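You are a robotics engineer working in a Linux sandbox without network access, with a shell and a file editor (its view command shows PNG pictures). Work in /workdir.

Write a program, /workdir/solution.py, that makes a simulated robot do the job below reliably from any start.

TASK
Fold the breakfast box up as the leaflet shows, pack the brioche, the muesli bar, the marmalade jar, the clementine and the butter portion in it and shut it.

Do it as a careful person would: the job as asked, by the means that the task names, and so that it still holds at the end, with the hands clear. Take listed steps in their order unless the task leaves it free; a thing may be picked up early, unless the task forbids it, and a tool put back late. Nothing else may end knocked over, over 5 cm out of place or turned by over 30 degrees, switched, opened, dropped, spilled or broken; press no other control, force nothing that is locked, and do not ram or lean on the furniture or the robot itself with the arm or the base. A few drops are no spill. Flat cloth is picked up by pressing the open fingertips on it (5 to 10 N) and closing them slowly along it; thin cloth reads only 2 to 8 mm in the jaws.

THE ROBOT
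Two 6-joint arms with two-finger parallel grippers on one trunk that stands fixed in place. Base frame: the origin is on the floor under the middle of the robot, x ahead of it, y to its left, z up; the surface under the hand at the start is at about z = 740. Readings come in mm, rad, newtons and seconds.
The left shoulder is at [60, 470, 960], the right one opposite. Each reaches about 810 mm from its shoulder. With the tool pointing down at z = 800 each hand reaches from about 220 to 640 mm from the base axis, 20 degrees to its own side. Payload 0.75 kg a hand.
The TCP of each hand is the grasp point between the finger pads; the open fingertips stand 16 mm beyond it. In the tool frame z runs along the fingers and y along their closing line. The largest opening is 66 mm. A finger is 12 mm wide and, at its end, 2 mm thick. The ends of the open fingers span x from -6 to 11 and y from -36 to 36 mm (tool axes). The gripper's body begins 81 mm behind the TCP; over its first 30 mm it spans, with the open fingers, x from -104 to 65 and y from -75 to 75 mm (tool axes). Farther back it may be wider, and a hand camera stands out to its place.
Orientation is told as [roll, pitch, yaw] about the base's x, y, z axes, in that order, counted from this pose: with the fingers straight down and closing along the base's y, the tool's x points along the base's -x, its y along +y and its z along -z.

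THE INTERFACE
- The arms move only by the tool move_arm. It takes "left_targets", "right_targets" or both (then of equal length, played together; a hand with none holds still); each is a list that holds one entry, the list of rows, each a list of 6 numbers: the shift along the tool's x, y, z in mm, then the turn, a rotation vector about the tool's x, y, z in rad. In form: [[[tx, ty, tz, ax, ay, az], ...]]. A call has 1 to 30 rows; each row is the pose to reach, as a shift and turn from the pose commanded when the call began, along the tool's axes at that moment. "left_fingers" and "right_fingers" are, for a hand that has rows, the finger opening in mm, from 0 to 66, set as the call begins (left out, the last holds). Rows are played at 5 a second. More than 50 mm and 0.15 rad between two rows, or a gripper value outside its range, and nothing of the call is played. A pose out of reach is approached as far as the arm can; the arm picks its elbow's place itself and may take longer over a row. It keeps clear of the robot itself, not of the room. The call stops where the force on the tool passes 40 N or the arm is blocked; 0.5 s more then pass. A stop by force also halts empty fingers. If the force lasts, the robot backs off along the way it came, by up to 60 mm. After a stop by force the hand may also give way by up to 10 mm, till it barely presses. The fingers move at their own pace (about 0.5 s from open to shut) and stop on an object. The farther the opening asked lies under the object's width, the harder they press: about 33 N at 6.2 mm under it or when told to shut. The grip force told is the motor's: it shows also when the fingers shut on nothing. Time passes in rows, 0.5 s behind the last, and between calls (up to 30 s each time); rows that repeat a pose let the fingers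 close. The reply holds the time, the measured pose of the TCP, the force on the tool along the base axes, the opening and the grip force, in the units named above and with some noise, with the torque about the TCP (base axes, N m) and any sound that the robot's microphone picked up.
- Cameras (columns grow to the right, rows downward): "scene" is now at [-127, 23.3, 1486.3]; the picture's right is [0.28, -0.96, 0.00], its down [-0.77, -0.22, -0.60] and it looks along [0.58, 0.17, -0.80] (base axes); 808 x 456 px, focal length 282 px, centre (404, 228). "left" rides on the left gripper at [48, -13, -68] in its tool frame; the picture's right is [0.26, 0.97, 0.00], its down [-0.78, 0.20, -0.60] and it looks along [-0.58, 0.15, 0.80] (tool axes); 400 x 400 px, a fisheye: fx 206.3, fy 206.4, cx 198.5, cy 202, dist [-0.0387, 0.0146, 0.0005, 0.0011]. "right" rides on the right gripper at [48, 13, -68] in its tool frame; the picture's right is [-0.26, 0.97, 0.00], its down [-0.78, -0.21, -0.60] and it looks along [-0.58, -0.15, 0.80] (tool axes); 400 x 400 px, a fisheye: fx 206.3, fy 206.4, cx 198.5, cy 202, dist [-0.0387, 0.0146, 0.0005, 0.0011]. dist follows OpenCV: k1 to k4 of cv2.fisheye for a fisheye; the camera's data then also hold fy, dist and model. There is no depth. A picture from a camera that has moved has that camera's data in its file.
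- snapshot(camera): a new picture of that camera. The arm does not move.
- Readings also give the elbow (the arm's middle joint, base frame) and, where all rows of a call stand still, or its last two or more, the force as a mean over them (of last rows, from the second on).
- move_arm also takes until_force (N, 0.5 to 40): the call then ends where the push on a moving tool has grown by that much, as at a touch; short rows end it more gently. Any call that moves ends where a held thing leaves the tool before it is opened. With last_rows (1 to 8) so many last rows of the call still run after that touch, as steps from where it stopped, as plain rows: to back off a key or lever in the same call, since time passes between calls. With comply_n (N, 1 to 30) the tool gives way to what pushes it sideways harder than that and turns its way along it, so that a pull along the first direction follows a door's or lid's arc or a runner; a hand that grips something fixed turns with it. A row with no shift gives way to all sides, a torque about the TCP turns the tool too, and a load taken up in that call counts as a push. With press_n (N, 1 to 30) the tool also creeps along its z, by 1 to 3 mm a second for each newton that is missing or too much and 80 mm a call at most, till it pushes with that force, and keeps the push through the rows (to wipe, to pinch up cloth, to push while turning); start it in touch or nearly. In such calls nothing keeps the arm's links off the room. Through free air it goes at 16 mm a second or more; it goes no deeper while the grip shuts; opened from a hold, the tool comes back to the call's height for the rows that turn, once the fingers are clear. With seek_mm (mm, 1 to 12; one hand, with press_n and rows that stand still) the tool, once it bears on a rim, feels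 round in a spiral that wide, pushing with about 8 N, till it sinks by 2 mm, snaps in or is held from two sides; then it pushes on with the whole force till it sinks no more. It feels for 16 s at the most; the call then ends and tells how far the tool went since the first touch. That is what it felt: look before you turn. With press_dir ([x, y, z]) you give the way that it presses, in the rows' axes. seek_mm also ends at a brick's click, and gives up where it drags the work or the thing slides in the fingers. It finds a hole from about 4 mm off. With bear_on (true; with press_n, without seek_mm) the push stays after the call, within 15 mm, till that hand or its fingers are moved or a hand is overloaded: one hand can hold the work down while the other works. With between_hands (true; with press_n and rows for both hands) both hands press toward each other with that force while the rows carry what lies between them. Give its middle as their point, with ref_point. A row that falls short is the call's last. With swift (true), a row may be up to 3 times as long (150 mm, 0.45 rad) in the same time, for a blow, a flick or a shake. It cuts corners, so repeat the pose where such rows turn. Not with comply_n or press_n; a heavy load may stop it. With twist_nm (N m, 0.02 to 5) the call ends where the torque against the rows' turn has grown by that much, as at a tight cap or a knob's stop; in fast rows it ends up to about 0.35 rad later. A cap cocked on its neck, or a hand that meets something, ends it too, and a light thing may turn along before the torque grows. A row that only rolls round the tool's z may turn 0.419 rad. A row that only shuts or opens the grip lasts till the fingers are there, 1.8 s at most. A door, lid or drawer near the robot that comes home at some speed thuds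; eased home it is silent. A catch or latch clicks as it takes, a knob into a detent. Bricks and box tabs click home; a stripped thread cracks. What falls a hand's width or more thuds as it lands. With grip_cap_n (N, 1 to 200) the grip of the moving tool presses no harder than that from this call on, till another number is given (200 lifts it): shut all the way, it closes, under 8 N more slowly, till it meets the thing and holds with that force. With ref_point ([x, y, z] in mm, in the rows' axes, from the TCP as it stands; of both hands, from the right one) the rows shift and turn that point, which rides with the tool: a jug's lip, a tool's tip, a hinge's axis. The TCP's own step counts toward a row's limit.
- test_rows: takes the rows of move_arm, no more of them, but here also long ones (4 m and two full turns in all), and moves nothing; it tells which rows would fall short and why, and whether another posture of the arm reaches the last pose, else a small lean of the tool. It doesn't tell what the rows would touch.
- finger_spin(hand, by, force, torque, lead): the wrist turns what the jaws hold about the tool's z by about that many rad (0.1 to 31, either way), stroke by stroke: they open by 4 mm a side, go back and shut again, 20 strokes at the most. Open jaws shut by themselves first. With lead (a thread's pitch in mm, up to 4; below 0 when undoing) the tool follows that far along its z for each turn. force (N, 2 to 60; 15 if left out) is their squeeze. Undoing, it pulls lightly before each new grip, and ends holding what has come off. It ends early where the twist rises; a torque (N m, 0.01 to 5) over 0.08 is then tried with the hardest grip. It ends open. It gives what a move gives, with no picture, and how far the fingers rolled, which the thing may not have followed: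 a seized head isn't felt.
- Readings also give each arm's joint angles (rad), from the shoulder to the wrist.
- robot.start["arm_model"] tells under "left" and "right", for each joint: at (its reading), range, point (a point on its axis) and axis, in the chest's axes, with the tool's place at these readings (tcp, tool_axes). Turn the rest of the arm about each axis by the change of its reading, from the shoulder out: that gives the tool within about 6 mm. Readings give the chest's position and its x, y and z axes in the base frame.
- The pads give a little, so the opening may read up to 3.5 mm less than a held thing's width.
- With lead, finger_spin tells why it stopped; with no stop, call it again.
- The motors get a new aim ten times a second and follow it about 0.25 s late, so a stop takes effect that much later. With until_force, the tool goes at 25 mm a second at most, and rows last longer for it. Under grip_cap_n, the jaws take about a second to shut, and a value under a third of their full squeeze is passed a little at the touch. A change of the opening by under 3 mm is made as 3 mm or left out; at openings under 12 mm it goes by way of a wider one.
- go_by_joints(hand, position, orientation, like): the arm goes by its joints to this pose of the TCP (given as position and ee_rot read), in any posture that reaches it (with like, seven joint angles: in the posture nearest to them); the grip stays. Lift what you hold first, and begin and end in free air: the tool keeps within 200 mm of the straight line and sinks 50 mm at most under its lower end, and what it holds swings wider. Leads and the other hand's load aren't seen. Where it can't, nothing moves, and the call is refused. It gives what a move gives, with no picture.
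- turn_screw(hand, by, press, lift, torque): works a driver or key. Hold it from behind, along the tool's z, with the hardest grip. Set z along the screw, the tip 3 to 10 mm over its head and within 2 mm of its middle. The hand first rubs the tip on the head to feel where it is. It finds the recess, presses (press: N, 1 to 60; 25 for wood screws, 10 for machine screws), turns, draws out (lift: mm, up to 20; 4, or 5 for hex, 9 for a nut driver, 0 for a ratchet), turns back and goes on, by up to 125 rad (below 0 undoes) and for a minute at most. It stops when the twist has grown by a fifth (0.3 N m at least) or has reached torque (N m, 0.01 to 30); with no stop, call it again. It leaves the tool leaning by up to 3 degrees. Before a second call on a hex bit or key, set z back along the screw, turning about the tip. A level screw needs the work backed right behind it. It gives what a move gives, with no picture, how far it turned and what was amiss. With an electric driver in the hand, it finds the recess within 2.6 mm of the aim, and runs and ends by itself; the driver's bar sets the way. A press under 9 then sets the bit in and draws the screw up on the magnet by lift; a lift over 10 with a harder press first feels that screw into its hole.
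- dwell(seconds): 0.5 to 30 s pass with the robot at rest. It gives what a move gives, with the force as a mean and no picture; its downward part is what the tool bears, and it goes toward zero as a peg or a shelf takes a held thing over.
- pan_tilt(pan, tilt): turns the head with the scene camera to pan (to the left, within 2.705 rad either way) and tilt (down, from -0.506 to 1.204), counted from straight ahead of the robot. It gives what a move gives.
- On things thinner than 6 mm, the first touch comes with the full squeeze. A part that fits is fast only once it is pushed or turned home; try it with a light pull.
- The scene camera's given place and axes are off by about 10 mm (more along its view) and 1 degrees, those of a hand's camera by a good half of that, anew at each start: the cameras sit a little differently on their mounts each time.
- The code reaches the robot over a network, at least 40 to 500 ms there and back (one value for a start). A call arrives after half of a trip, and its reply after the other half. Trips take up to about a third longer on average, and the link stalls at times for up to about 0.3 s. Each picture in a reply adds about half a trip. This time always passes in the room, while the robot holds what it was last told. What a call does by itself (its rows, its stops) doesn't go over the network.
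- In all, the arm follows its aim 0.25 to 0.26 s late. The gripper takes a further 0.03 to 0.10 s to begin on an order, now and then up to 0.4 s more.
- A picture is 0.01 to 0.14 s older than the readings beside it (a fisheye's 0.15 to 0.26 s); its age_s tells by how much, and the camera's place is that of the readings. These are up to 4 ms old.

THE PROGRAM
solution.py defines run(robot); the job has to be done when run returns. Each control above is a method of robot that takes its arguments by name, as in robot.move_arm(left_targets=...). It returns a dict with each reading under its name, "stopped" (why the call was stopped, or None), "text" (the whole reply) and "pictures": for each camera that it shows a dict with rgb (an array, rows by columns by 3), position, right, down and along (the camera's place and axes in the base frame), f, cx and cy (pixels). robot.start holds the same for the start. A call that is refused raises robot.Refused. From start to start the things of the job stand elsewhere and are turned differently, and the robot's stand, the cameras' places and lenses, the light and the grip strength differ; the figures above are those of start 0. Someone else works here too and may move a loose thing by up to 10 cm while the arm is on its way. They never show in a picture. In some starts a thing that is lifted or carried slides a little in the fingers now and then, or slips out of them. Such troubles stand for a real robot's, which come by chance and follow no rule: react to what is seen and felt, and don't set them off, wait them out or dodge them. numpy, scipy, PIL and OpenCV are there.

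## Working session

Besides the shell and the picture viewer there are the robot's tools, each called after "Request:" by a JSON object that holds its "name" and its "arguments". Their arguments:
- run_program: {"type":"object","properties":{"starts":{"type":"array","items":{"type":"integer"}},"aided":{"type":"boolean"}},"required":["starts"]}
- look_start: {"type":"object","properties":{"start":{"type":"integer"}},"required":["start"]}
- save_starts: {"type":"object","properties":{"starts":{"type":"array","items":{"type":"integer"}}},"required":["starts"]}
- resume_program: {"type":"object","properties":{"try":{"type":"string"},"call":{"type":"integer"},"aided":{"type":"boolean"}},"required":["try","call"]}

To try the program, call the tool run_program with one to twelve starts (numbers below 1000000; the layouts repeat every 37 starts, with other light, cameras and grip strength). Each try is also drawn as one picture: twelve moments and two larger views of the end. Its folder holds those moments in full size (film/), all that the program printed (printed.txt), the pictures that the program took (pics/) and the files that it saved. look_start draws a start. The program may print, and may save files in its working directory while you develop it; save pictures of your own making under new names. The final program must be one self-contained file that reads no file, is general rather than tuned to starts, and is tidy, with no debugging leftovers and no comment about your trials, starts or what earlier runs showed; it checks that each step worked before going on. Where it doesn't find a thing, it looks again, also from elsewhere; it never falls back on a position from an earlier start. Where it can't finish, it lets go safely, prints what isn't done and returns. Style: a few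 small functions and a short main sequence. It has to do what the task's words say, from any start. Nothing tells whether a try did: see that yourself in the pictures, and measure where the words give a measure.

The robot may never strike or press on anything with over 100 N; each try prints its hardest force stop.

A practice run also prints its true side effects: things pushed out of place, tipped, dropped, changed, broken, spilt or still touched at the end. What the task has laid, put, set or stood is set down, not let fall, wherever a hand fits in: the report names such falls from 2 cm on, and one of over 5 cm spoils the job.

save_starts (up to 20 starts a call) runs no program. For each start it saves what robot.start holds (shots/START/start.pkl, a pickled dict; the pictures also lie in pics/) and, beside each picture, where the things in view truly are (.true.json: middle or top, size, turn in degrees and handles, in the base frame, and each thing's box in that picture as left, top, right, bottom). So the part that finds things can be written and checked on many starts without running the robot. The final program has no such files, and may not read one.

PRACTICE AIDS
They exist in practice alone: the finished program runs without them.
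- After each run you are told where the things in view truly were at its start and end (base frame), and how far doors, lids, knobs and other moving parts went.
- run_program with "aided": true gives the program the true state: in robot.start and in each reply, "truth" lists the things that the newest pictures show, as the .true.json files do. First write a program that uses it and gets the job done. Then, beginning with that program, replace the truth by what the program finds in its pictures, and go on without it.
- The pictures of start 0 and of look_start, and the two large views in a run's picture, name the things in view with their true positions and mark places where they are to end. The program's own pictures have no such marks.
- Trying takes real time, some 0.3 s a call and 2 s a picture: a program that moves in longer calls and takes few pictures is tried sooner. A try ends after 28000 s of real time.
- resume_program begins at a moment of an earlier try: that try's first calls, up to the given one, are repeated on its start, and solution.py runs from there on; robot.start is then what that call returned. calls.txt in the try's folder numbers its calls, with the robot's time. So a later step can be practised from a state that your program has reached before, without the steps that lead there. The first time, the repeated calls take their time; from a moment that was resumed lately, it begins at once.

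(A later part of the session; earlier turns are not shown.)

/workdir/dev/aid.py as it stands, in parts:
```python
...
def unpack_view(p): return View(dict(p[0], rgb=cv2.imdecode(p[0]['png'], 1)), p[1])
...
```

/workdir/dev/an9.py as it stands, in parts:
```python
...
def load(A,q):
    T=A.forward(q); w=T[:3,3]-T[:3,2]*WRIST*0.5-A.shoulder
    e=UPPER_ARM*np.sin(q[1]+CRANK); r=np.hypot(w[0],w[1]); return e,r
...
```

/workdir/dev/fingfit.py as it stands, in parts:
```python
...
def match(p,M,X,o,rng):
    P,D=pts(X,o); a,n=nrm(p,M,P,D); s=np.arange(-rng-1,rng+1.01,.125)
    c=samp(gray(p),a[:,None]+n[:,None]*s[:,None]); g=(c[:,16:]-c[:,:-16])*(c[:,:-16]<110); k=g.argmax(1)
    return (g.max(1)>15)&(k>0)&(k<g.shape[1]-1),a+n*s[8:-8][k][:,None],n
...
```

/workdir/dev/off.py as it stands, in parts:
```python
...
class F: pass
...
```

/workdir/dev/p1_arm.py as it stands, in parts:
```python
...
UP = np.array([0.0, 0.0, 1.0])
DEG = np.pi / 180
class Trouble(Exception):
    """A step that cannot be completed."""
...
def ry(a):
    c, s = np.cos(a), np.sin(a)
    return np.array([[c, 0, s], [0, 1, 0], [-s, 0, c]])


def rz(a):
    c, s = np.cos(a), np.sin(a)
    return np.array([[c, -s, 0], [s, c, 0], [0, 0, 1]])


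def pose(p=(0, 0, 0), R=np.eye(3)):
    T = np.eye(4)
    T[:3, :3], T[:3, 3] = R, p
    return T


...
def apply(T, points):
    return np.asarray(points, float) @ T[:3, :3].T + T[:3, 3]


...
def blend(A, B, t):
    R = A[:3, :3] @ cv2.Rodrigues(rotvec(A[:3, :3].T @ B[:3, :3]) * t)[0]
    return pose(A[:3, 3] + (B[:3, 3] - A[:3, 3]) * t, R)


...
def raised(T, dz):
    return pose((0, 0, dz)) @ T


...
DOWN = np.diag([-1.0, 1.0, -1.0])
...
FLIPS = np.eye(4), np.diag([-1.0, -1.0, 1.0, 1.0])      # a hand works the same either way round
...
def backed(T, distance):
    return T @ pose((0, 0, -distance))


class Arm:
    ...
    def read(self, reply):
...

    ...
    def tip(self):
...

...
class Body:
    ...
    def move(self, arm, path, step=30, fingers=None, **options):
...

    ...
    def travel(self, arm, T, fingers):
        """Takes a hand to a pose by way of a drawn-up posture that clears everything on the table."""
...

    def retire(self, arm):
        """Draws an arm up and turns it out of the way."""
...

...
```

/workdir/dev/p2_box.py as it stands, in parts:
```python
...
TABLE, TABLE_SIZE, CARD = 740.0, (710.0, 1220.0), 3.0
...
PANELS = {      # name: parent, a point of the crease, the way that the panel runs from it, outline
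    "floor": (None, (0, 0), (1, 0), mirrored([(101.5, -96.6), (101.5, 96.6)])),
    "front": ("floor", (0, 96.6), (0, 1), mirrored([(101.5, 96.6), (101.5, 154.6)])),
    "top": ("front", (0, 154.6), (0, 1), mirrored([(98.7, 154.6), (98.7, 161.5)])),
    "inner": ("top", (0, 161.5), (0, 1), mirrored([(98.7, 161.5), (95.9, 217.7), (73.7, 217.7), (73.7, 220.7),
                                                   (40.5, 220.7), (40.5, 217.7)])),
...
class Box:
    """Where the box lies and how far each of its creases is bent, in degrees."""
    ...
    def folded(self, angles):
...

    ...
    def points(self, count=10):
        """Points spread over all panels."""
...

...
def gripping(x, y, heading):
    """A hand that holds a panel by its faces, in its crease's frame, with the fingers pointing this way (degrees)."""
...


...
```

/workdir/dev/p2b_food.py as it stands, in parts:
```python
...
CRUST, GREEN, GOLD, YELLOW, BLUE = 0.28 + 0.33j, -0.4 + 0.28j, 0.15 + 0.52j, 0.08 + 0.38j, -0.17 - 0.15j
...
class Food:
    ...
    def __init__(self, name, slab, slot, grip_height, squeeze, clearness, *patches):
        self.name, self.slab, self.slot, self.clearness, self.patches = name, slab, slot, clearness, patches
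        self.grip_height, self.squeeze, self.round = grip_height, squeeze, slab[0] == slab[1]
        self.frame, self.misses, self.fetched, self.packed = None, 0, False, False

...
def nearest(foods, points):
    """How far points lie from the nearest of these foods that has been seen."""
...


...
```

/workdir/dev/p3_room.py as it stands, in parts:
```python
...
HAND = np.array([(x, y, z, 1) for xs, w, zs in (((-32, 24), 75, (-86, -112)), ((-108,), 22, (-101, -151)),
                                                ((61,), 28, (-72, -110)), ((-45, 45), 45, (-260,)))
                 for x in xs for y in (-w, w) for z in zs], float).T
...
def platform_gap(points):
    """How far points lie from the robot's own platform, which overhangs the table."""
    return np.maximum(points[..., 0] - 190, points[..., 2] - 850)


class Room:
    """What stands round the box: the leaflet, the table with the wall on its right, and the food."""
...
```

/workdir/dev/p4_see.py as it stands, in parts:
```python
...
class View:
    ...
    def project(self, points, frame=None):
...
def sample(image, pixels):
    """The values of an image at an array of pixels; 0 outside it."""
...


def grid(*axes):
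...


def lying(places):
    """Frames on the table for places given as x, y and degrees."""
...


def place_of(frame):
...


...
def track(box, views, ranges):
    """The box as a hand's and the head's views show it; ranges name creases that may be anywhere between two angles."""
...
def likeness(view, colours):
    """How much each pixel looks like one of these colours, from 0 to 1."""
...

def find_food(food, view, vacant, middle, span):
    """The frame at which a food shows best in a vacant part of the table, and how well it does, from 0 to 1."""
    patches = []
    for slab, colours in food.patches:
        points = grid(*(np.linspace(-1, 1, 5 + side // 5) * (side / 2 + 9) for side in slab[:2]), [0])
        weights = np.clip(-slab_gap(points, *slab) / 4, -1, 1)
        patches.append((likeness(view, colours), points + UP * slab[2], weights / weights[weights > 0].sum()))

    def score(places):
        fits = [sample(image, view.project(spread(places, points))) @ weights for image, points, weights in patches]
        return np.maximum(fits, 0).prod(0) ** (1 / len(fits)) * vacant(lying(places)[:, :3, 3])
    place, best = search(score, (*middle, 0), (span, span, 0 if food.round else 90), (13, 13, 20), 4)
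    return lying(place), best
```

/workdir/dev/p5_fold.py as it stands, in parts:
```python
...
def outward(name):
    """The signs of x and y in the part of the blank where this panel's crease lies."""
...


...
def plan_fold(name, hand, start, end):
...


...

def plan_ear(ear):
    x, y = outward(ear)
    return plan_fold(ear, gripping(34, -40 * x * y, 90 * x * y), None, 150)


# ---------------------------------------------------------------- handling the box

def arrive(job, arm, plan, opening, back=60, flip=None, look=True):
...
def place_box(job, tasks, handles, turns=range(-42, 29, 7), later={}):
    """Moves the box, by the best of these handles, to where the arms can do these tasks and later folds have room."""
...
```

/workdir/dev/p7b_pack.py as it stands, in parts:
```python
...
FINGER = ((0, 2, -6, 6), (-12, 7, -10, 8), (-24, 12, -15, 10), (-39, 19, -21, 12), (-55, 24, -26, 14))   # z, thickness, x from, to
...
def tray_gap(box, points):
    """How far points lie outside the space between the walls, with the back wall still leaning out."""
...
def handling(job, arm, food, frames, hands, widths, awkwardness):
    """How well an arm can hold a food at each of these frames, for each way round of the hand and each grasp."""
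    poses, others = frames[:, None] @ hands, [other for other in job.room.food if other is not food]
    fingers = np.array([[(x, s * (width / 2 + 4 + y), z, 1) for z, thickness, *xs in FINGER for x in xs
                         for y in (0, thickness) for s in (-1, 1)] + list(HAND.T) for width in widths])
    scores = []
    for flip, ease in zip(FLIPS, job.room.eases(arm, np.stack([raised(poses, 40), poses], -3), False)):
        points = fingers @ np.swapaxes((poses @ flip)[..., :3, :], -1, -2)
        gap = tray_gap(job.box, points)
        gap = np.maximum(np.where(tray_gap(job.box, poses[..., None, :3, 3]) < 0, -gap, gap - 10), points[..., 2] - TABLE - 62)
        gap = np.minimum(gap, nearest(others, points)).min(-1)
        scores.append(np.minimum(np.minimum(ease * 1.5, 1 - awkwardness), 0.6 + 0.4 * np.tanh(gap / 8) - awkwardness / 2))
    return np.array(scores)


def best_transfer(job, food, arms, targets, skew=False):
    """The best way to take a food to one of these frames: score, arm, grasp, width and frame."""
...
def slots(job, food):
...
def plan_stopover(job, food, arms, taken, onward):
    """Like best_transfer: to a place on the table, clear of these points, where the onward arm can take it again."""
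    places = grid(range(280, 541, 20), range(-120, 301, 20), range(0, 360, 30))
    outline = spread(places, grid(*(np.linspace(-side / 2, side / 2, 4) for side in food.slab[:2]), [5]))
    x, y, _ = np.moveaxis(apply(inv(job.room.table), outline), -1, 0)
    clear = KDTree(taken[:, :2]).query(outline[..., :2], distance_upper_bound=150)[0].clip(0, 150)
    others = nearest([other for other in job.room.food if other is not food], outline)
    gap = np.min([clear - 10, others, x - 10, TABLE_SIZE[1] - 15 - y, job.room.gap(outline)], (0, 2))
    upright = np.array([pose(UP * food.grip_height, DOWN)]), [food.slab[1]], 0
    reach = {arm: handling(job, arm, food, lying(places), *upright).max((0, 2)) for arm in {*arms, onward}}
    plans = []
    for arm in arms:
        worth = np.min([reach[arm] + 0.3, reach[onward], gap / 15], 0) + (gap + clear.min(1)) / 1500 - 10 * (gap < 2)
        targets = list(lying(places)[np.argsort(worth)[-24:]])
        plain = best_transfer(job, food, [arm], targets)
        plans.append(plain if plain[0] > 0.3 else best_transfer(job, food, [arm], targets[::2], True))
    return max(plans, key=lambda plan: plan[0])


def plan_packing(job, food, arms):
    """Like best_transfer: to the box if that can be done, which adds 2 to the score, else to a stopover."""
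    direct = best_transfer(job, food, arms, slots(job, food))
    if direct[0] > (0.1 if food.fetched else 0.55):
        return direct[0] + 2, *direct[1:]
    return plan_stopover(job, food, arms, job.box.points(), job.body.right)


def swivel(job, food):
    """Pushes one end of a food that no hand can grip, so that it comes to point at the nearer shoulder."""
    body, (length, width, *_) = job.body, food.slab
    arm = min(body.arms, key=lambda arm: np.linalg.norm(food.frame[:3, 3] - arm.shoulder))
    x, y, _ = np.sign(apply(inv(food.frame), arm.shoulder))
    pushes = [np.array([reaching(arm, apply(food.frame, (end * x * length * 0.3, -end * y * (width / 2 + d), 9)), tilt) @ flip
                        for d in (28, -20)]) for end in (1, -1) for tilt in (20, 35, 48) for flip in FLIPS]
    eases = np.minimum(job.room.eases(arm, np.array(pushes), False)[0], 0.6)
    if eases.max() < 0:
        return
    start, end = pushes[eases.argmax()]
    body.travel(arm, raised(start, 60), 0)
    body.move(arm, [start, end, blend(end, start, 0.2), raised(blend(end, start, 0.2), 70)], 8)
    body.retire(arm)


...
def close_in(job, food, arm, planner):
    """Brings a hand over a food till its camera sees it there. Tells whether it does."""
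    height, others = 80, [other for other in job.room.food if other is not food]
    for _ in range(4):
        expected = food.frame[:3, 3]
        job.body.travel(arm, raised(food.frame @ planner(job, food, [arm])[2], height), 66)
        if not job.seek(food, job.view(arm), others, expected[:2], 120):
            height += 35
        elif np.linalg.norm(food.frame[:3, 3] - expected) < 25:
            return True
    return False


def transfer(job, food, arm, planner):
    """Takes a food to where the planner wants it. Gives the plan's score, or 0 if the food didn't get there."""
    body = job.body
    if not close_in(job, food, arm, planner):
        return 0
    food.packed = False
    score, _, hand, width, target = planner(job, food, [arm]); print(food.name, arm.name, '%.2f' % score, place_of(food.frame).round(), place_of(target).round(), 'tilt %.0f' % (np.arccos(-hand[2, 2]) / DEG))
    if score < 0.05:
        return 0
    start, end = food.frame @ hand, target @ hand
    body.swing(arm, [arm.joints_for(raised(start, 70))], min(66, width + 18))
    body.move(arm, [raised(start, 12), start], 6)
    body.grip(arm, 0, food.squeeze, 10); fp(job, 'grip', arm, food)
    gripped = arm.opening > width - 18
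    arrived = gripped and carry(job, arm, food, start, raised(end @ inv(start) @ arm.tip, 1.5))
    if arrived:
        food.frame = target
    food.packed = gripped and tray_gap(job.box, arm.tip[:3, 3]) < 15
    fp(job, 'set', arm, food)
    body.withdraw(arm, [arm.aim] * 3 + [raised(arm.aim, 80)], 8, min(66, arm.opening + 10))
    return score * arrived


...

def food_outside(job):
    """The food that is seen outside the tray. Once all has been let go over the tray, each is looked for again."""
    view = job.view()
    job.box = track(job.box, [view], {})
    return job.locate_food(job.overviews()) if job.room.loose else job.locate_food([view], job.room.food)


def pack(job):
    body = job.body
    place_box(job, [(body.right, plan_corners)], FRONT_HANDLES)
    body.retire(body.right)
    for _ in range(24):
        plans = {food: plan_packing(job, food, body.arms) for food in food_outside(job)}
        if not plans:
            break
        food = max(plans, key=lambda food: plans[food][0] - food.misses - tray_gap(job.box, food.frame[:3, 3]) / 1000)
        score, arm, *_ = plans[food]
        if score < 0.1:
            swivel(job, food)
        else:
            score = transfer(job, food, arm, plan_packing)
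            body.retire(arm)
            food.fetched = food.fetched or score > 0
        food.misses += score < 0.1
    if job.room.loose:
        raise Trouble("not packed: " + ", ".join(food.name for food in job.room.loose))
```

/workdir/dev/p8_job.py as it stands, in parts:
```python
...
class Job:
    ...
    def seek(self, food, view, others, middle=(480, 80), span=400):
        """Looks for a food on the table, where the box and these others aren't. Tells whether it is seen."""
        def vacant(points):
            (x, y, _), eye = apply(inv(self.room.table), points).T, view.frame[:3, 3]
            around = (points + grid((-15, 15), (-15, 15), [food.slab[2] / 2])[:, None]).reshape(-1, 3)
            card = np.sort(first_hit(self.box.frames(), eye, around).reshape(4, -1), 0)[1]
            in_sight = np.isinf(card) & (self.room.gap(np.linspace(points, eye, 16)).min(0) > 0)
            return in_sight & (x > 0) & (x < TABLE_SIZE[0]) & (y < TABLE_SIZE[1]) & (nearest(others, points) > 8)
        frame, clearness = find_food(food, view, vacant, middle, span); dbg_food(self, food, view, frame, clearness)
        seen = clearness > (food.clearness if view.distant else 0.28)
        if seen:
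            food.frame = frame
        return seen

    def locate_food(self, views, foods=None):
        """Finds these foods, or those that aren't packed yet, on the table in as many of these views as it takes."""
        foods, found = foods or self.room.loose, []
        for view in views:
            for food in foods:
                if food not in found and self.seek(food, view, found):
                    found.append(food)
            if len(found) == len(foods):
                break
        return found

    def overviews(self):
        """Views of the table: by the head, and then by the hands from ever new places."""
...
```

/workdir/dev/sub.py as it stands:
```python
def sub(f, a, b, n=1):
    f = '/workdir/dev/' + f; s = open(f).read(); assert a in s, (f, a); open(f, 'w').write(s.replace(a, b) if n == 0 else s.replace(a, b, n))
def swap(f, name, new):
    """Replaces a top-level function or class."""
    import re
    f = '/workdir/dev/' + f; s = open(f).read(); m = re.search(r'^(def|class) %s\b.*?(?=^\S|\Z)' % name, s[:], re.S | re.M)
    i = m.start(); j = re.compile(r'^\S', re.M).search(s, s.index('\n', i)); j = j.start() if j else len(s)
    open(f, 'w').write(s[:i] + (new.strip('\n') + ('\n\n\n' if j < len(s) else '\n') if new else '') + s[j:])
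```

```bash
cd /workdir; ./final; cp dev/p7b_pack.py /tmp/p7b_129.py; cat > /tmp/a.py <<'E'
for line in open('/workdir/runs/133_start10/printed.txt'):
    m = re.match(r'(-?\d) (\d+) (\d+) .*?\(row (\d+):.*?short by ([\d.]+)', line)
    if not m: print(line[:200]); continue
    f, yaw, lean, row = map(int, m.groups()[:4]); x = 300 - 10*row + float(m[5])
    T = pose((x,136,746), rz(yaw*DEG) @ ry(lean*DEG) @ DOWN) @ FLIPS[f<0]
    fing = np.array([(x_, s*(25+y), z) for z,t,*xs in FINGER for x_ in xs for y in (0,t) for s in (-1,1)])
    def g(P, a=175, b=830, c=770): return np.max([P[:,0]-a, P[:,2]-b, c-P[:,2]],0).min()
    P = apply(T,fing); H = apply(T,HAND[:3].T)
    print(f,yaw,lean,x, 'fing %.0f hand %.0f'%(g(P), g(H)), 'model %.0f'%platform_gap(H).min())
E
python dev/rep.py /tmp/a.py; grep -n "platform_gap\|raised(poses\|on_card" dev/p*.py | cut -c1-120; cat dev/t_pack.py dev/t_clear.py | head -80
```

```text
1 0 0 229.0 fing 40 hand -7 model -22
1 0 18 179.0 fing 2 hand 3 model -17
1 0 30 175.0 fing 3 hand 9 model -11
1 0 42 172.0 fing 6 hand 10 model -10
1 0 54 167.0 fing 6 hand 14 model -1
1 25 0 220.0 fing 12 hand -12 model -32
1 25 18 201.0 fing 8 hand 3 model -17
1 25 30 189.0 fing 1 hand 2 model -13
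1 25 42 185.0 fing 2 hand 10 model -10
1 25 54 181.0 fing 3 hand 14 model -1
-1 0 0 209.0 fing 8 hand 2 model -13
-1 0 18 187.0 fing 4 hand 8 model -7
-1 0 30 181.0 fing 5 hand 21 model 6
-1 0 42 177.0 fing 7 hand 36 model 21
-1 0 54 172.0 fing 8 hand 48 model 33
-1 25 0 227.0 fing 8 hand 2 model -18
-1 25 18 207.0 fing 4 hand 8 model -12
-1 25 30 195.0 fing 3 hand 6 model -13
-1 25 42 189.0 fing 3 hand 13 model -2
-1 25 54 185.0 fing 4 hand 24 model 9
dev/p3_room.py:11:def platform_gap(points):
dev/p3_room.py:31:    def eases(self, arm, path, on_card=True):
dev/p3_room.py:35:        backing = np.minimum(np.where(height < 4, inset / 15 - 1.3, np.inf), (path[..., 0, 3] - 250) /
dev/p3_room.py:38:            gap = np.minimum(np.minimum(self.gap(points) - 5, platform_gap(points)), 20 * (points[...,
dev/p3_room.py:53:        gap = np.minimum(self.gap(points) - 8, np.where(points[..., 2] > TABLE + 8, platform_gap(point
dev/p7b_pack.py:33:    for flip, ease in zip(FLIPS, job.room.eases(arm, np.stack([raised(poses, 40), poses], -3), False)
ALL = pickle.load(open('dev/all.pkl', 'rb'))
import os
if not os.path.exists('dev/rooms.pkl'):
    pickle.dump([(find_leaflet(v), find_table(v)) for v in (View(pickle.load(open(f'shots/{n}/start.pkl', 'rb'))['pictures']['scene']) for n in range(37))], open('dev/rooms.pkl', 'wb'))
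RM = pickle.load(open('dev/rooms.pkl', 'rb')); Room.best_frame = _best
for n in eval(os.environ.get('N', 'range(37)')):
    rb = F(); rb.start = s; job = Job(rb); job.room = Room(*RM[n]) if n not in (21, 24, 25, 26, 31, 32) else Room(lying((720, -250, 0)), lying((200, -750, 0))); T = ALL[n]; t0 = time.time()
    job.box = Box(lying((425, -150, -5)), dict.fromkeys(PANELS, 90)).folded({'back': 30, 'lid': 0})
    for f in job.room.food: f.frame = lying((*T[f.name]['centre'][:2], T[f.name]['yaw']))
    job.box.frame = job.room.best_frame(job.box, [(job.body.right, plan_corners)], range(-42, 29, 7)); o = []
    for i in range(12):
        if not job.room.loose: break
        plans = {food: plan_transfer(job, food, job.body.arms) for food in job.room.loose}
        food = max(plans, key=lambda food: plans[food][0] - tray_gap(job.box, food.frame[:3, 3]) / 1000); sc, arm, hand, w, tg = plans[food]
        o.append('%s%s%.1f/%d' % (food.name[:2], arm.name[0].upper(), sc, np.arccos(-hand[2, 2]) / DEG))
        if sc < .1: arm = min(job.body.arms, key=lambda a: np.linalg.norm(food.frame[:3, 3] - a.shoulder)); food.frame = pose(-70 * unit((food.frame[:3, 3] - arm.shoulder) * (1, 1, 0))) @ food.frame; o[-1] += '!RAKE'
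        else: food.frame, food.packed = tg, sc > 2
    print(n, place_of(job.box.frame).round().astype(int), *o, '%.0fs' % (time.time() - t0), flush=True)
exec(open('dev/t_zone.py').read())
for n in eval(os.environ['N']):
    job = mkjob(n); o = []; t0 = time.time()
    def clear(tasks, turns):
        goal = job.room.best_frame(job.box, tasks, turns); taken = job.room.swept(job.box, goal, tasks)
        for _ in range(8):
            plans = {f: plan_stopover(job, f, job.body.arms, taken, job.body.left) for f in job.room.loose if nearest([f], taken).min() < 8}
            if not plans: break
            f = max(plans, key=lambda f: plans[f][0]); sc, arm, hand, w, tg = plans[f]
            o.append('%s%s%.1f(%d,%d)' % (f.name[:2], arm.name[0].upper(), sc, *tg[:2, 3]))
            if sc < .1: o[-1] += '!!'; break
            f.frame = tg
        job.box.frame = goal; o.append('|')
    for st_ in stages(job): clear(*st_)
    job.box.angles.update({'back': 30, 'flap': 79, 'far wing': 88, 'near wing': 88}); clear([(job.body.right, plan_corners)], range(-42, 29, 7))
    for i in range(14):
        if not job.room.loose: break
        plans = {food: plan_packing(job, food, job.body.arms) for food in job.room.loose}
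        food = max(plans, key=lambda food: plans[food][0] - tray_gap(job.box, food.frame[:3, 3]) / 1000); sc, arm, hand, w, tg = plans[food]
        if sc % 2 < .6 or sc < 0: o.append('%s%s%.1f' % (food.name[:2], arm.name[0].upper(), sc))
        if sc < .1: o[-1] += '!SW%s' % place_of(food.frame).round(); break
        food.frame, food.packed, food.fetched = tg, sc > 2, True
    print(n, *o, i, '%.0fs' % (time.time() - t0), flush=True)
```

```bash
cd /workdir/dev; mkdir -p /tmp/b129; cp p*.py /tmp/b129/; python - <<'E'
from sub import sub, swap
# ears
swap('p5_fold.py', 'plan_ear', '''
def plan_ear(ear):
    """The grip on an ear also draws its side upright."""
    (x, y), side = outward(ear), PANELS[ear][0]
    plan = plan_fold(ear, gripping(34, -40 * x * y, 90 * x * y), None, 150)
    return lambda box: plan(box.folded({side: max(box.angles[side], 86)}))
''')
# platform
sub('p3_room.py', "return np.maximum(points[..., 0] - 190, points[..., 2] - 850)", "return np.maximum(points[..., 0] - 190, np.abs(points[..., 2] - 805) - 45)")
sub('p7b_pack.py', """        gap = np.minimum(gap, nearest(others, points)).min(-1)
""", """        gap = np.minimum(gap, nearest(others, points)).min(-1)
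        ease = np.minimum(ease, platform_gap(points).min(-1) / 15)
""")
# stopover
sub('p7b_pack.py', "places = grid(range(280, 541, 20), range(-120, 301, 20), range(0, 360, 30))", "places = grid(range(280, 601, 20), range(-120, 381, 20), range(0, 360, 30))")
sub('p7b_pack.py', """    upright = np.array([pose(UP * food.grip_height, DOWN)]), [food.slab[1]], 0
    reach = {arm: handling(job, arm, food, lying(places), *upright).max((0, 2)) for arm in {*arms, onward}}
""", """    if gap.max() < 2:
        return (0,) + (None,) * 4
    frames, clear, gap = (values[gap >= 2] for values in (lying(places), clear.min(1), gap))
    upright = np.array([pose(UP * food.grip_height, DOWN)]), [food.slab[1]], 0
    reach = {arm: handling(job, arm, food, frames, *upright).max((0, 2)) for arm in {*arms, onward}}
""")
sub('p7b_pack.py', "(gap + clear.min(1)) / 1500 - 10 * (gap < 2)", "(gap + clear) / 1500")
sub('p7b_pack.py', "list(lying(places)[np.argsort(worth)[-24:]])", "list(frames[np.argsort(worth)[-24:]])")
# close_in, transfer
sub('p7b_pack.py', """        expected = food.frame[:3, 3]
        job.body.travel(arm, raised(food.frame @ planner(job, food, [arm])[2], height), 66)
""", """        expected, (score, _, hand, *_) = food.frame[:3, 3], planner(job, food, [arm])
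        if score < 0.05:
            break
        job.body.travel(arm, raised(food.frame @ hand, height), 66)
""")
sub('p7b_pack.py', "    food.packed = False\n", "")
sub('p7b_pack.py', "    score, _, hand, width, target = planner(job, food, [arm]); print(food.name, arm.name, '%.2f' % score, place_of(food.frame).round(), place_of(target).round(), 'tilt %.0f' % (np.arccos(-hand[2, 2]) / DEG))\n", "    score, _, hand, width, target = planner(job, food, [arm])\n")
sub('p7b_pack.py', "    start, end = food.frame @ hand, target @ hand\n", "    start, end = food.frame @ hand, target @ hand; print(food.name, arm.name, '%.2f' % score, place_of(food.frame).round(), place_of(target).round(), 'tilt %.0f' % (np.arccos(-hand[2, 2]) / DEG))\n")
sub('p7b_pack.py', "    food.packed = gripped and tray_gap(job.box, arm.tip[:3, 3]) < 15\n", "    if gripped:\n        food.packed, food.dropped = tray_gap(job.box, arm.tip[:3, 3]) < 15, not arrived\n")
sub('p2b_food.py', "self.frame, self.misses, self.fetched, self.packed = None, 0, False, False", "self.frame, self.misses, self.fetched, self.packed, self.dropped = None, 0, False, False, False")
sub('p8_job.py', '''        """Looks for a food on the table, where the box and these others aren't. Tells whether it is seen."""''',
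 '''        """Looks for a food on the table, or in the tray if it was dropped, but not at these others. Tells if it is seen."""''')
sub('p8_job.py', """            return in_sight & (x > 0)""", """            in_sight |= food.dropped & food.shows_on_card & (tray_gap(self.box, points) < -12)
            return in_sight & (x > 0)""")
sub('p8_job.py', """            food.frame = frame
""", """            food.packed = tray_gap(self.box, frame[:3, 3]) < -12
            food.frame = raised(frame, CARD * food.packed)
""")
sub('p8_job.py', """        foods, found = foods or self.room.loose, []
""", """        foods, found = foods or self.room.loose, []
        rest = [food for food in self.room.food if food not in foods]
""")
sub('p8_job.py', "self.seek(food, view, found)", "self.seek(food, view, found + rest)")
sub('p2b_food.py', "        self.frame, self.misses,", "        self.shows_on_card = all(CRUST not in colours for _, colours in patches)\n        self.frame, self.misses,")
sub('p7b_pack.py', """    direct = best_transfer(job, food, arms, slots(job, food))
    if direct[0] > (0.1 if food.fetched else 0.55):""", """    direct = best_transfer(job, food, arms, slots(job, food), food.packed)
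    if direct[0] > (0.1 if food.fetched and not food.packed else 0.55):""")
sub('p7b_pack.py', '''def swivel(job, food):
    """Pushes one end of a food that no hand can grip, so that it comes to point at the nearer shoulder."""
    body, (length, width, *_) = job.body, food.slab
    arm = min(body.arms, key=lambda arm: np.linalg.norm(food.frame[:3, 3] - arm.shoulder))
''', '''def drag_out(job, food, arm):
    """Presses on a food that lies too near the platform to be gripped, and draws it out into the open."""
    def on_top(x):
        return pose((max(x, food.frame[0, 3]), food.frame[1, 3], TABLE + food.slab[2]), ry(44 * DEG) @ DOWN) @ FLIPS[1]
    body, press = job.body, -3.5 * UP
    body.travel(arm, backed(on_top(188), 80), 12)
    job.seek(food, job.view(arm), [], food.frame[:2, 3], 120)
    body.move(arm, [backed(on_top(188), 15), (on_top(188), press), (on_top(300), press), raised(on_top(300), 60)], 8); fp(job, 'dragged', arm, food)


def swivel(job, food, arm):
    """Pushes one end of a food that no hand can grip, so that it comes to point at the arm's shoulder."""
    body, (length, width, *_) = job.body, food.slab
''')
sub('p7b_pack.py', """raised(blend(end, start, 0.2), 70)], 8)
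    body.retire(arm)
""", """raised(blend(end, start, 0.2), 70)], 8)
""")
swap('p7b_pack.py', 'food_outside', '''
def food_astray(job):
    """The food that is seen outside the tray or where it fell. Once all has been set down, each is looked for again."""
    view, astray = job.view(), [food for food in job.room.food if food.dropped or not food.packed]
    job.box = track(job.box, [view], {})
    return job.locate_food(job.overviews(), astray) if astray else job.locate_food([view], job.room.food)
''')
swap('p7b_pack.py', 'pack', '''
def pack(job):
    body = job.body
    place_box(job, [(body.right, plan_corners)], FRONT_HANDLES)
    body.retire(body.right)
    for _ in range(24):
        plans = {food: plan_packing(job, food, body.arms) for food in food_astray(job)}
        due = [food for food in plans if not food.packed or plans[food][0] > 2 and food.misses < 5]
        if not due:
            break
        food = max(due, key=lambda food: (food.packed, plans[food][0] - food.misses - tray_gap(job.box, food.frame[:3, 3]) / 1000))
        score, arm, *_ = plans[food]
        if score < 0.1:
            arm = min(body.arms, key=lambda arm: np.linalg.norm(food.frame[:3, 3] - arm.shoulder))
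            (drag_out if food.frame[0, 3] < 275 else swivel)(job, food, arm)
        else:
            score = transfer(job, food, arm, plan_packing)
            food.fetched = food.fetched or score > 0
        body.retire(arm)
        food.misses += score < 0.1
    if job.room.loose:
        raise Trouble("not packed: " + ", ".join(food.name for food in job.room.loose))
''')
E
cd ..; grep -n "food_outside\|swivel" dev/p*.py; cat dev/t_zone.py | head -40; cat dev/off.py | head -30
```

```text
dev/p7b_pack.py:97:def swivel(job, food, arm):
dev/p7b_pack.py:206:            (drag_out if food.frame[0, 3] < 275 else swivel)(job, food, arm)
import os
RM = pickle.load(open('dev/rooms.pkl', 'rb')); ALL = pickle.load(open('dev/all.pkl', 'rb')); Room.best_frame = _best
def mkjob(n):
    rb = F(); rb.start = s; job = Job(rb); T = ALL[n]
    job.room = Room(*RM[n]) if n not in (21, 24, 25, 26, 31, 32) else Room(lying((720, -250, 0)), lying((200, -750, 0)))
    for f in job.room.food: f.frame = lying((*T[f.name]['centre'][:2], T[f.name]['yaw']))
    b = T['breakfast box']; job.box = Box(lying((*b['centre'][:2], b['yaw'] % 360 - 180)))
    return job
def stages(job):
    L, R = job.body.arms; A = job.box.angles; TU = range(-42, 29, 7)
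    yield [(R, *map(plan_lift_ear, EARS)), (R, plan_slide)], place_of(job.box.frame)[2:]
    ear = max(EARS, key=lambda ear: min(1, job.room.ease(R, plan_lift_ear(ear)(job.box)))); side = PANELS[ear][0]; A[ear] = 25
    yield [(R, plan_roll_side(side)), (R, plan_side(side)), (R, plan_lever(ear))], TU
    A[ear] = -5; A[side] = 85; second = 'far' if side == 'near' else 'near'; ears = [e for e in EARS if second in e]
    yield [(R, *map(plan_lift_ear, ears)), (R, *map(plan_lever, ears)), (R, plan_roll_side(second)), (R, plan_side(second)), (R, *side_handles(side))], TU
    A[second] = 85
    yield [(L, plan_pin)] + [(R, plan_ear(e)) for e in EARS], TU
    A.update(dict.fromkeys(EARS, 87))
    yield [(L, plan_plough), (R, plan_steady), (R, plan_press(-75)), (R, plan_press(40))], TU
    A.update(front=90, top=90, inner=90)
    yield [(L, *FRONT_HOLDS), (R, plan_tip_back)] + [(R, lambda box, plan=plan: plan(box.folded({"back": 30}))) for plan in (plan_wing("far wing"), plan_wing("near wing"), plan_flap)], TU
if 'Z' in os.environ:
  for n in eval(os.environ.get('N', 'range(37)')):
    job = mkjob(n); foods = job.room.food; job.room.food = []; o = []; hit = set()
    for tasks, turns in stages(job):
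        job.box.frame = job.room.best_frame(job.box, tasks, turns)
        e = min([job.room.footing(job.box, job.box.frame[None])[0]] + [max(job.room.ease(a, p(job.box)) for p in ps) for a, *ps in tasks])
        P = np.concatenate([np.linspace(P, np.roll(P, 1, 0), 6).reshape(-1, 3) for P in map(job.box.outline, PANELS)])
        hit |= {f.name[:2] for f in foods if f.gap(P).min() < 10}
        o.append('%d,%d,%d:%.1f' % (*place_of(job.box.frame).round(), e))
    print(n, 'edge', apply(job.room.table, (250, 1220, 0))[1].round(), *o[3:], '| min early', min(float(x.split(':')[1]) for x in o[:3]), len(hit), flush=True)
import sys
exec(open('solution.py').read())
s = pickle.load(open('shots/26/start.pkl', 'rb')); L, R = Arm('left', s), Arm('right', s)
class F: pass
def mkroom(leaf, edge, foody):
    room = Room(pose((leaf, -300, 740)), pose((edge, min(-700, foody - 800), 740)))
    f = F(); f.frame, f.size = pose((420, foody + 30, 760)), np.array([400, 60, 40.]); room.food['x'] = f
    return room
ROOMS = [(690, 225, 100), (545, 225, 0), (600, 225, -40), (720, 280, -100)]
B0 = pose((400, -230, 740), rz(-10 * DEG))
def entry(run, n): return [e for e in pickle.load(open(f'runs/{run}/log.pkl', 'rb'))['log'] if e['n'] == n][0]
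def overlay(view, boxes, k=2, crop=None):
    im = cv2.resize(np.asarray(view.lens['rgb']), None, fx=k, fy=k, interpolation=cv2.INTER_CUBIC)
    for b, c in zip(boxes, ((0, 255, 0), (255, 0, 0), (0, 80, 255))):
        P = (view.project(contours(b, view)[2]) + .5) * k - .5
        for p in P: cv2.circle(im, tuple(np.clip(p, -9, 5000).round().astype(int).tolist()), 1, c, -1)
    if 'dist' not in view.lens:
        x, y = np.clip(P.mean(0).astype(int) - 400, 0, np.array(im.shape[1::-1]) - 800); im = im[y:y + 800, x:x + 800]
    return im
def show(*ims): cv2.imwrite('/tmp/o.png', np.hstack(ims)[..., ::-1])
exec(open(sys.argv[1]).read()) if len(sys.argv) > 1 else exec(sys.stdin.read())
```

```bash
cd /workdir; ./mk; cat > /tmp/a.py <<'E'
import glob, collections
res = collections.defaultdict(list)
got = [None]
def dbg_food(job, food, view, frame, c): got[0] = (frame, c)
for f in sorted(glob.glob('runs/12[2-7]_*/log.pkl')):
    d = pickle.load(open(f,'rb'))
    rb = F(); rb.start = s; job = Job(rb); job.room = Room(*d['room'])
    es = [e for e in d['flog'] if e['box'][1]['flap'] > 40 and 'dist' not in e['view'][0]]
    for e in es[::3] + es[-1:]:
        job.box = Box(*e['box']); v = unpack_view(e['view'])
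        T = {t['name']: d['gauge'] @ pose((*t['centre'][:2], 740), rz(t['yaw']*DEG)) for t in e['truth'] if t['name'] in SIZES}
        for food in job.room.food: food.frame = T.get(food.name)
        for food in job.room.food[:4]:
            inside = food.name in T and tray_gap(job.box, T[food.name][:3,3]) < 0
            food.dropped = True
            job.seek(food, v, [o for o in job.room.food if o is not food and o.frame is not None and tray_gap(job.box, o.frame[:3,3])<0], job.box.frame[:2,3], 91); food.frame = T.get(food.name)
            fr, c = got[0]
            res[food.name, bool(inside)].append((c, np.linalg.norm((fr - T[food.name])[:2,3]) if inside else 0))
for k in sorted(res):
    a = np.array(res[k]); print(k, len(a), np.round(np.percentile(a[:,0],[0,10,50,90,100]),2).tolist(), np.round(np.percentile(a[:,1],[50,90,100])).tolist())
E
python dev/off.py /tmp/a.py; ./final
```

```text
('butter portion', False) 47 [0.0, 0.0, 0.0, 0.0, 0.01] [0.0, 0.0, 0.0]
('butter portion', True) 67 [0.0, 0.0, 0.0, 0.12, 0.26] [86.0, 195.0, 195.0]
('clementine', False) 46 [0.03, 0.05, 0.08, 0.13, 0.16] [0.0, 0.0, 0.0]
('clementine', True) 68 [0.34, 0.5, 0.59, 0.65, 0.66] [3.0, 5.0, 6.0]
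('marmalade jar', False) 56 [0.0, 0.0, 0.0, 0.0, 0.12] [0.0, 0.0, 0.0]
('marmalade jar', True) 58 [0.0, 0.0, 0.16, 0.29, 0.38] [5.0, 221.0, 222.0]
('muesli bar', False) 75 [0.0, 0.0, 0.0, 0.0, 0.0] [0.0, 0.0, 0.0]
('muesli bar', True) 39 [0.26, 0.3, 0.38, 0.44, 0.47] [1.0, 3.0, 7.0]
```

```bash
cd /workdir; ./mk; cat > /tmp/b.py <<'E'
import glob
ims=[]
for f in sorted(glob.glob('runs/12[2-7]_*/log.pkl')):
    d = pickle.load(open(f,'rb'))
    es = [e for e in d['flog'] if e['box'][1]['flap'] > 40 and 'dist' not in e['view'][0]]
    if not es: continue
    e = es[-1]; box = Box(*e['box']); v = unpack_view(e['view'])
    card = np.median(sample(v.tone, v.project(apply(box.frame, grid(range(-70, 91, 10), range(-150, 61, 10), [CARD])))), 0)
    r, g, b = np.moveaxis(v.tone - card, -1, 0)
    un = np.clip((np.sqrt((r-g)**2 + (g-b)**2 + np.maximum(r,0)**2) - 0.07) / 0.08, 0, 1)
    x, y = v.project(box.frame[:3,3]).astype(int) - 50
    ims.append(np.vstack([cv2.resize(a[y:y+100,x:x+100],(200,200)) for a in (np.asarray(v.lens['rgb']), np.dstack([un*255]*3).astype(np.uint8))]))
ims = ims[:14]
cv2.imwrite('/tmp/o.png', np.vstack([np.hstack(ims[:7]), np.hstack(ims[7:14])])[...,::-1])
E
python dev/off.py /tmp/b.py; ./final
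```

```text
(no output)
```

View /tmp/o.png

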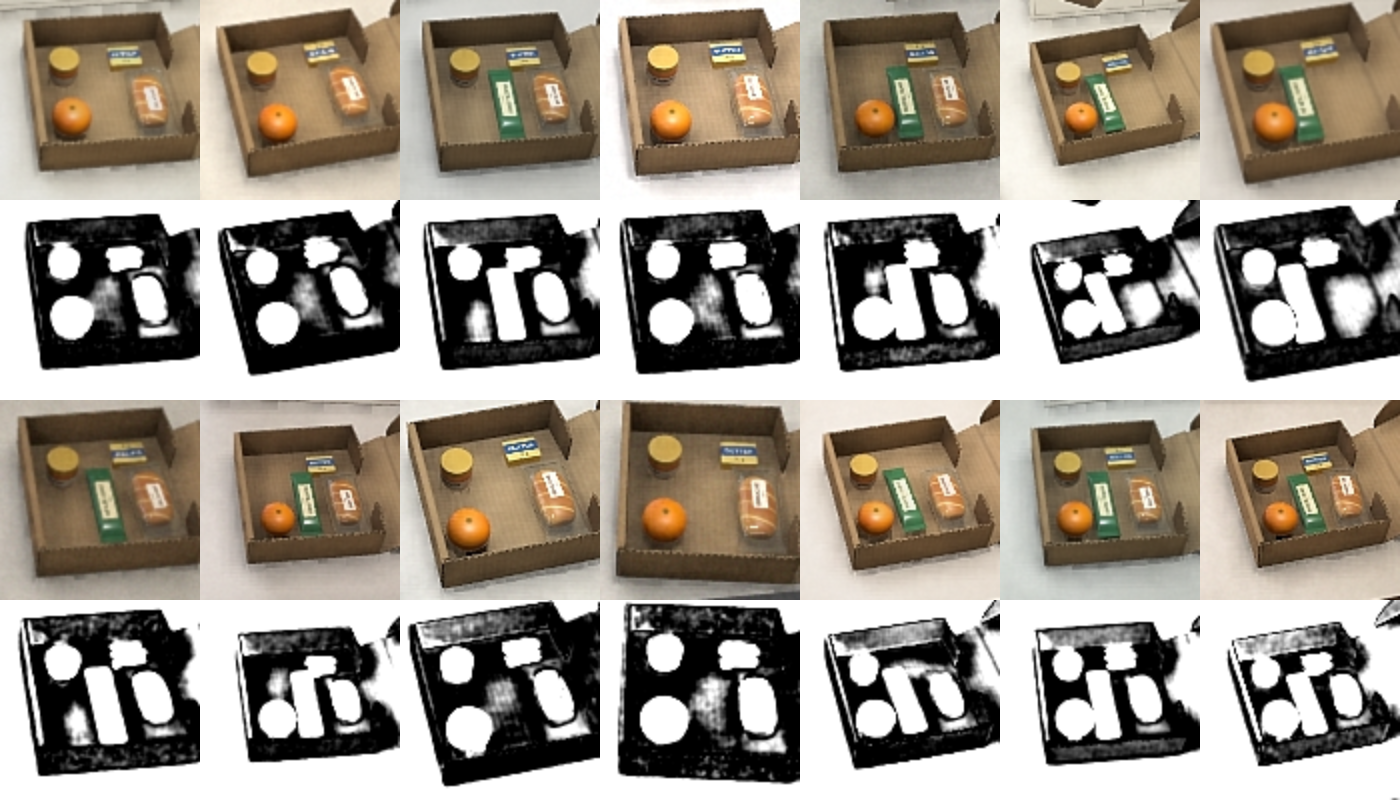

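```bash
cd /workdir/dev; python - <<'E'
from sub import sub, swap
sub('p2b_food.py', "        self.shows_on_card = all(CRUST not in colours for _, colours in patches)\n", "")
sub('p8_job.py', "food.dropped & food.shows_on_card &", "food.dropped &")
sub('p8_job.py', "        frame, clearness = find_food(food, view, vacant, middle, span)", "        mask = unlike_card(view, self.box) if food.dropped else 1\n        frame, clearness = find_food(food, view, mask, vacant, middle, span)")
sub('p4_see.py', "def find_food(food, view, vacant,", '''def unlike_card(view, box):
    """How much each pixel differs from the box's floor, from 0 to 1."""
    floor = sample(view.tone, view.project(apply(box.frame, grid(range(-70, 91, 10), range(-150, 61, 10), [CARD]))))
    red, green, blue = np.moveaxis(view.tone - np.median(floor[floor[:, 0] - floor[:, 2] >= min(0.3, floor.max())], 0), -1, 0)
    return np.clip(np.linalg.norm([red - green, green - blue, np.maximum(red - 0.2, 0)], axis=0) / 0.06 - 0.7, 0, 1)


def find_food(food, view, mask, vacant,''')
sub('p4_see.py', "floor[floor[:, 0] - floor[:, 2] >= min(0.3, floor.max())]", "floor[brown >= min(0.3, brown.max())]")
sub('p4_see.py', "    red, green, blue = np.moveaxis(view.tone - np.median(floor", "    brown = floor[:, 0] - floor[:, 2]\n    red, green, blue = np.moveaxis(view.tone - np.median(floor")
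sub('p4_see.py', "patches.append((likeness(view, colours), ", "patches.append((likeness(view, colours) * mask, ")
sub('p7b_pack.py', "        food.packed, food.dropped = tray_gap(job.box, arm.tip[:3, 3]) < 15, not arrived\n", "        food.packed = tray_gap(job.box, arm.tip[:3, 3]) < 15\n        food.dropped = food.packed and not arrived\n")
E
cd ..; ./mk; python - <<'E'
s=open('/tmp/a.py').read().replace('job.room.food[:4]','job.room.food')
s=s.replace("    for e in es[::3] + es[-1:]:", "    hs = [dict(view=e['views'][0], box=e['got'], truth=e['truth']) for e in d['log'] if e['got'][1]['flap'] > 40 and e['got'][1]['back'] < 60]\n    for e in es[::3] + es[-1:] + hs:")
s=s.replace("res[food.name, bool(inside)]","res[food.name, v.distant, bool(inside)]").replace("            food.dropped = True\n","            food.dropped = True\n            if any(t['name']==food.name and t['centre'][2]>775 for t in e['truth']): continue\n")
open('/tmp/a.py','w').write(s)
E
python dev/off.py /tmp/a.py; ./final
```

```text
('brioche', False, False) 90 [0.01, 0.11, 0.25, 0.49, 0.62] [0.0, 0.0, 0.0]
('brioche', False, True) 64 [0.0, 0.01, 0.38, 0.5, 0.62] [39.0, 148.0, 174.0]
('brioche', True, False) 68 [0.13, 0.18, 0.32, 0.49, 0.65] [0.0, 0.0, 0.0]
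('brioche', True, True) 46 [0.28, 0.3, 0.42, 0.55, 0.57] [6.0, 32.0, 36.0]
('butter portion', False, False) 67 [0.0, 0.0, 0.0, 0.0, 0.1] [0.0, 0.0, 0.0]
('butter portion', False, True) 87 [0.0, 0.0, 0.15, 0.72, 0.79] [20.0, 194.0, 198.0]
('butter portion', True, False) 47 [0.0, 0.0, 0.0, 0.0, 0.01] [0.0, 0.0, 0.0]
('butter portion', True, True) 67 [0.06, 0.12, 0.26, 0.52, 0.66] [6.0, 10.0, 11.0]
('clementine', False, False) 69 [0.0, 0.01, 0.03, 0.09, 0.18] [0.0, 0.0, 0.0]
('clementine', False, True) 85 [0.0, 0.0, 0.37, 0.64, 0.72] [10.0, 168.0, 179.0]
('clementine', True, False) 46 [0.02, 0.03, 0.07, 0.14, 0.16] [0.0, 0.0, 0.0]
('clementine', True, True) 68 [0.5, 0.54, 0.62, 0.66, 0.68] [3.0, 5.0, 6.0]
('marmalade jar', False, False) 81 [0.0, 0.03, 0.09, 0.26, 0.43] [0.0, 0.0, 0.0]
('marmalade jar', False, True) 73 [0.0, 0.0, 0.32, 0.82, 0.89] [10.0, 213.0, 224.0]
('marmalade jar', True, False) 56 [0.0, 0.01, 0.04, 0.38, 0.53] [0.0, 0.0, 0.0]
('marmalade jar', True, True) 58 [0.33, 0.42, 0.56, 0.69, 0.73] [4.0, 5.0, 82.0]
('muesli bar', False, False) 97 [0.0, 0.0, 0.0, 0.0, 0.01] [0.0, 0.0, 0.0]
('muesli bar', False, True) 57 [0.0, 0.0, 0.2, 0.55, 0.55] [21.0, 104.0, 122.0]
('muesli bar', True, False) 75 [0.0, 0.0, 0.0, 0.0, 0.0] [0.0, 0.0, 0.0]
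('muesli bar', True, True) 39 [0.26, 0.3, 0.38, 0.44, 0.47] [1.0, 3.0, 7.0]
```

```bash
cd /workdir; ./mk; nproc; python - <<'E'
s=open('/tmp/a.py').read().replace(" + hs:", ":")
s = '''
import os
T0, W, B0_ = eval(os.environ['P'])
def unlike_card(view, box):
    floor = sample(view.tone, view.project(apply(box.frame, grid(range(-70, 91, 10), range(-150, 61, 10), [CARD]))))
    brown = floor[:, 0] - floor[:, 2]
    red, green, blue = np.moveaxis(view.tone - np.median(floor[brown >= min(0.3, brown.max())], 0), -1, 0)
    return np.clip((np.linalg.norm([red - green, green - blue, np.maximum(red - B0_, 0)], axis=0) - T0) / W, 0, 1)
print(os.environ['P'])
''' + s.replace("for k in sorted(res):", "for k in sorted(res):\n    if k[0][0]=='c' or k[0][:2]=='mu': continue")
open('/tmp/c.py','w').write(s)
E
for p in "0.08,0.05,0.2" "0.08,0.05,0.1" "0.11,0.04,0.08" "0.06,0.04,0.12"; do P=$p python dev/off.py /tmp/c.py > /tmp/c_$p.txt & done; wait; cat /tmp/c_0*.txt; ./final
```

```text
2
0.06,0.04,0.12
('brioche', True, False) 68 [0.13, 0.17, 0.28, 0.47, 0.64] [0.0, 0.0, 0.0]
('brioche', True, True) 46 [0.33, 0.37, 0.49, 0.59, 0.6] [6.0, 17.0, 33.0]
('butter portion', True, False) 47 [0.0, 0.0, 0.0, 0.0, 0.01] [0.0, 0.0, 0.0]
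('butter portion', True, True) 67 [0.07, 0.13, 0.31, 0.56, 0.67] [6.0, 10.0, 11.0]
('marmalade jar', True, False) 56 [0.0, 0.01, 0.04, 0.38, 0.53] [0.0, 0.0, 0.0]
('marmalade jar', True, True) 58 [0.36, 0.47, 0.61, 0.73, 0.79] [4.0, 5.0, 82.0]
0.08,0.05,0.1
('brioche', True, False) 68 [0.04, 0.1, 0.14, 0.21, 0.36] [0.0, 0.0, 0.0]
('brioche', True, True) 46 [0.35, 0.43, 0.53, 0.6, 0.63] [8.0, 13.0, 16.0]
('butter portion', True, False) 47 [0.0, 0.0, 0.0, 0.0, 0.01] [0.0, 0.0, 0.0]
('butter portion', True, True) 67 [0.1, 0.15, 0.38, 0.6, 0.68] [5.0, 7.0, 11.0]
('marmalade jar', True, False) 56 [0.0, 0.0, 0.02, 0.4, 0.54] [0.0, 0.0, 0.0]
('marmalade jar', True, True) 58 [0.47, 0.57, 0.69, 0.81, 0.84] [4.0, 5.0, 81.0]
0.08,0.05,0.2
('brioche', True, False) 68 [0.04, 0.1, 0.14, 0.21, 0.36] [0.0, 0.0, 0.0]
('brioche', True, True) 46 [0.25, 0.29, 0.45, 0.56, 0.58] [8.0, 17.0, 36.0]
('butter portion', True, False) 47 [0.0, 0.0, 0.0, 0.0, 0.01] [0.0, 0.0, 0.0]
('butter portion', True, True) 67 [0.1, 0.14, 0.37, 0.6, 0.68] [5.0, 7.0, 10.0]
('marmalade jar', True, False) 56 [0.0, 0.0, 0.02, 0.4, 0.54] [0.0, 0.0, 0.0]
('marmalade jar', True, True) 58 [0.47, 0.57, 0.69, 0.8, 0.84] [4.0, 5.0, 77.0]
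0.11,0.04,0.08
('brioche', True, False) 68 [0.0, 0.03, 0.11, 0.16, 0.18] [0.0, 0.0, 0.0]
('brioche', True, True) 46 [0.4, 0.44, 0.54, 0.6, 0.64] [8.0, 13.0, 15.0]
('butter portion', True, False) 47 [0.0, 0.0, 0.0, 0.0, 0.01] [0.0, 0.0, 0.0]
('butter portion', True, True) 67 [0.11, 0.15, 0.41, 0.62, 0.69] [5.0, 7.0, 8.0]
('marmalade jar', True, False) 56 [0.0, 0.0, 0.02, 0.41, 0.57] [0.0, 0.0, 0.0]
('marmalade jar', True, True) 58 [0.53, 0.64, 0.75, 0.86, 0.9] [4.0, 5.0, 5.0]
```

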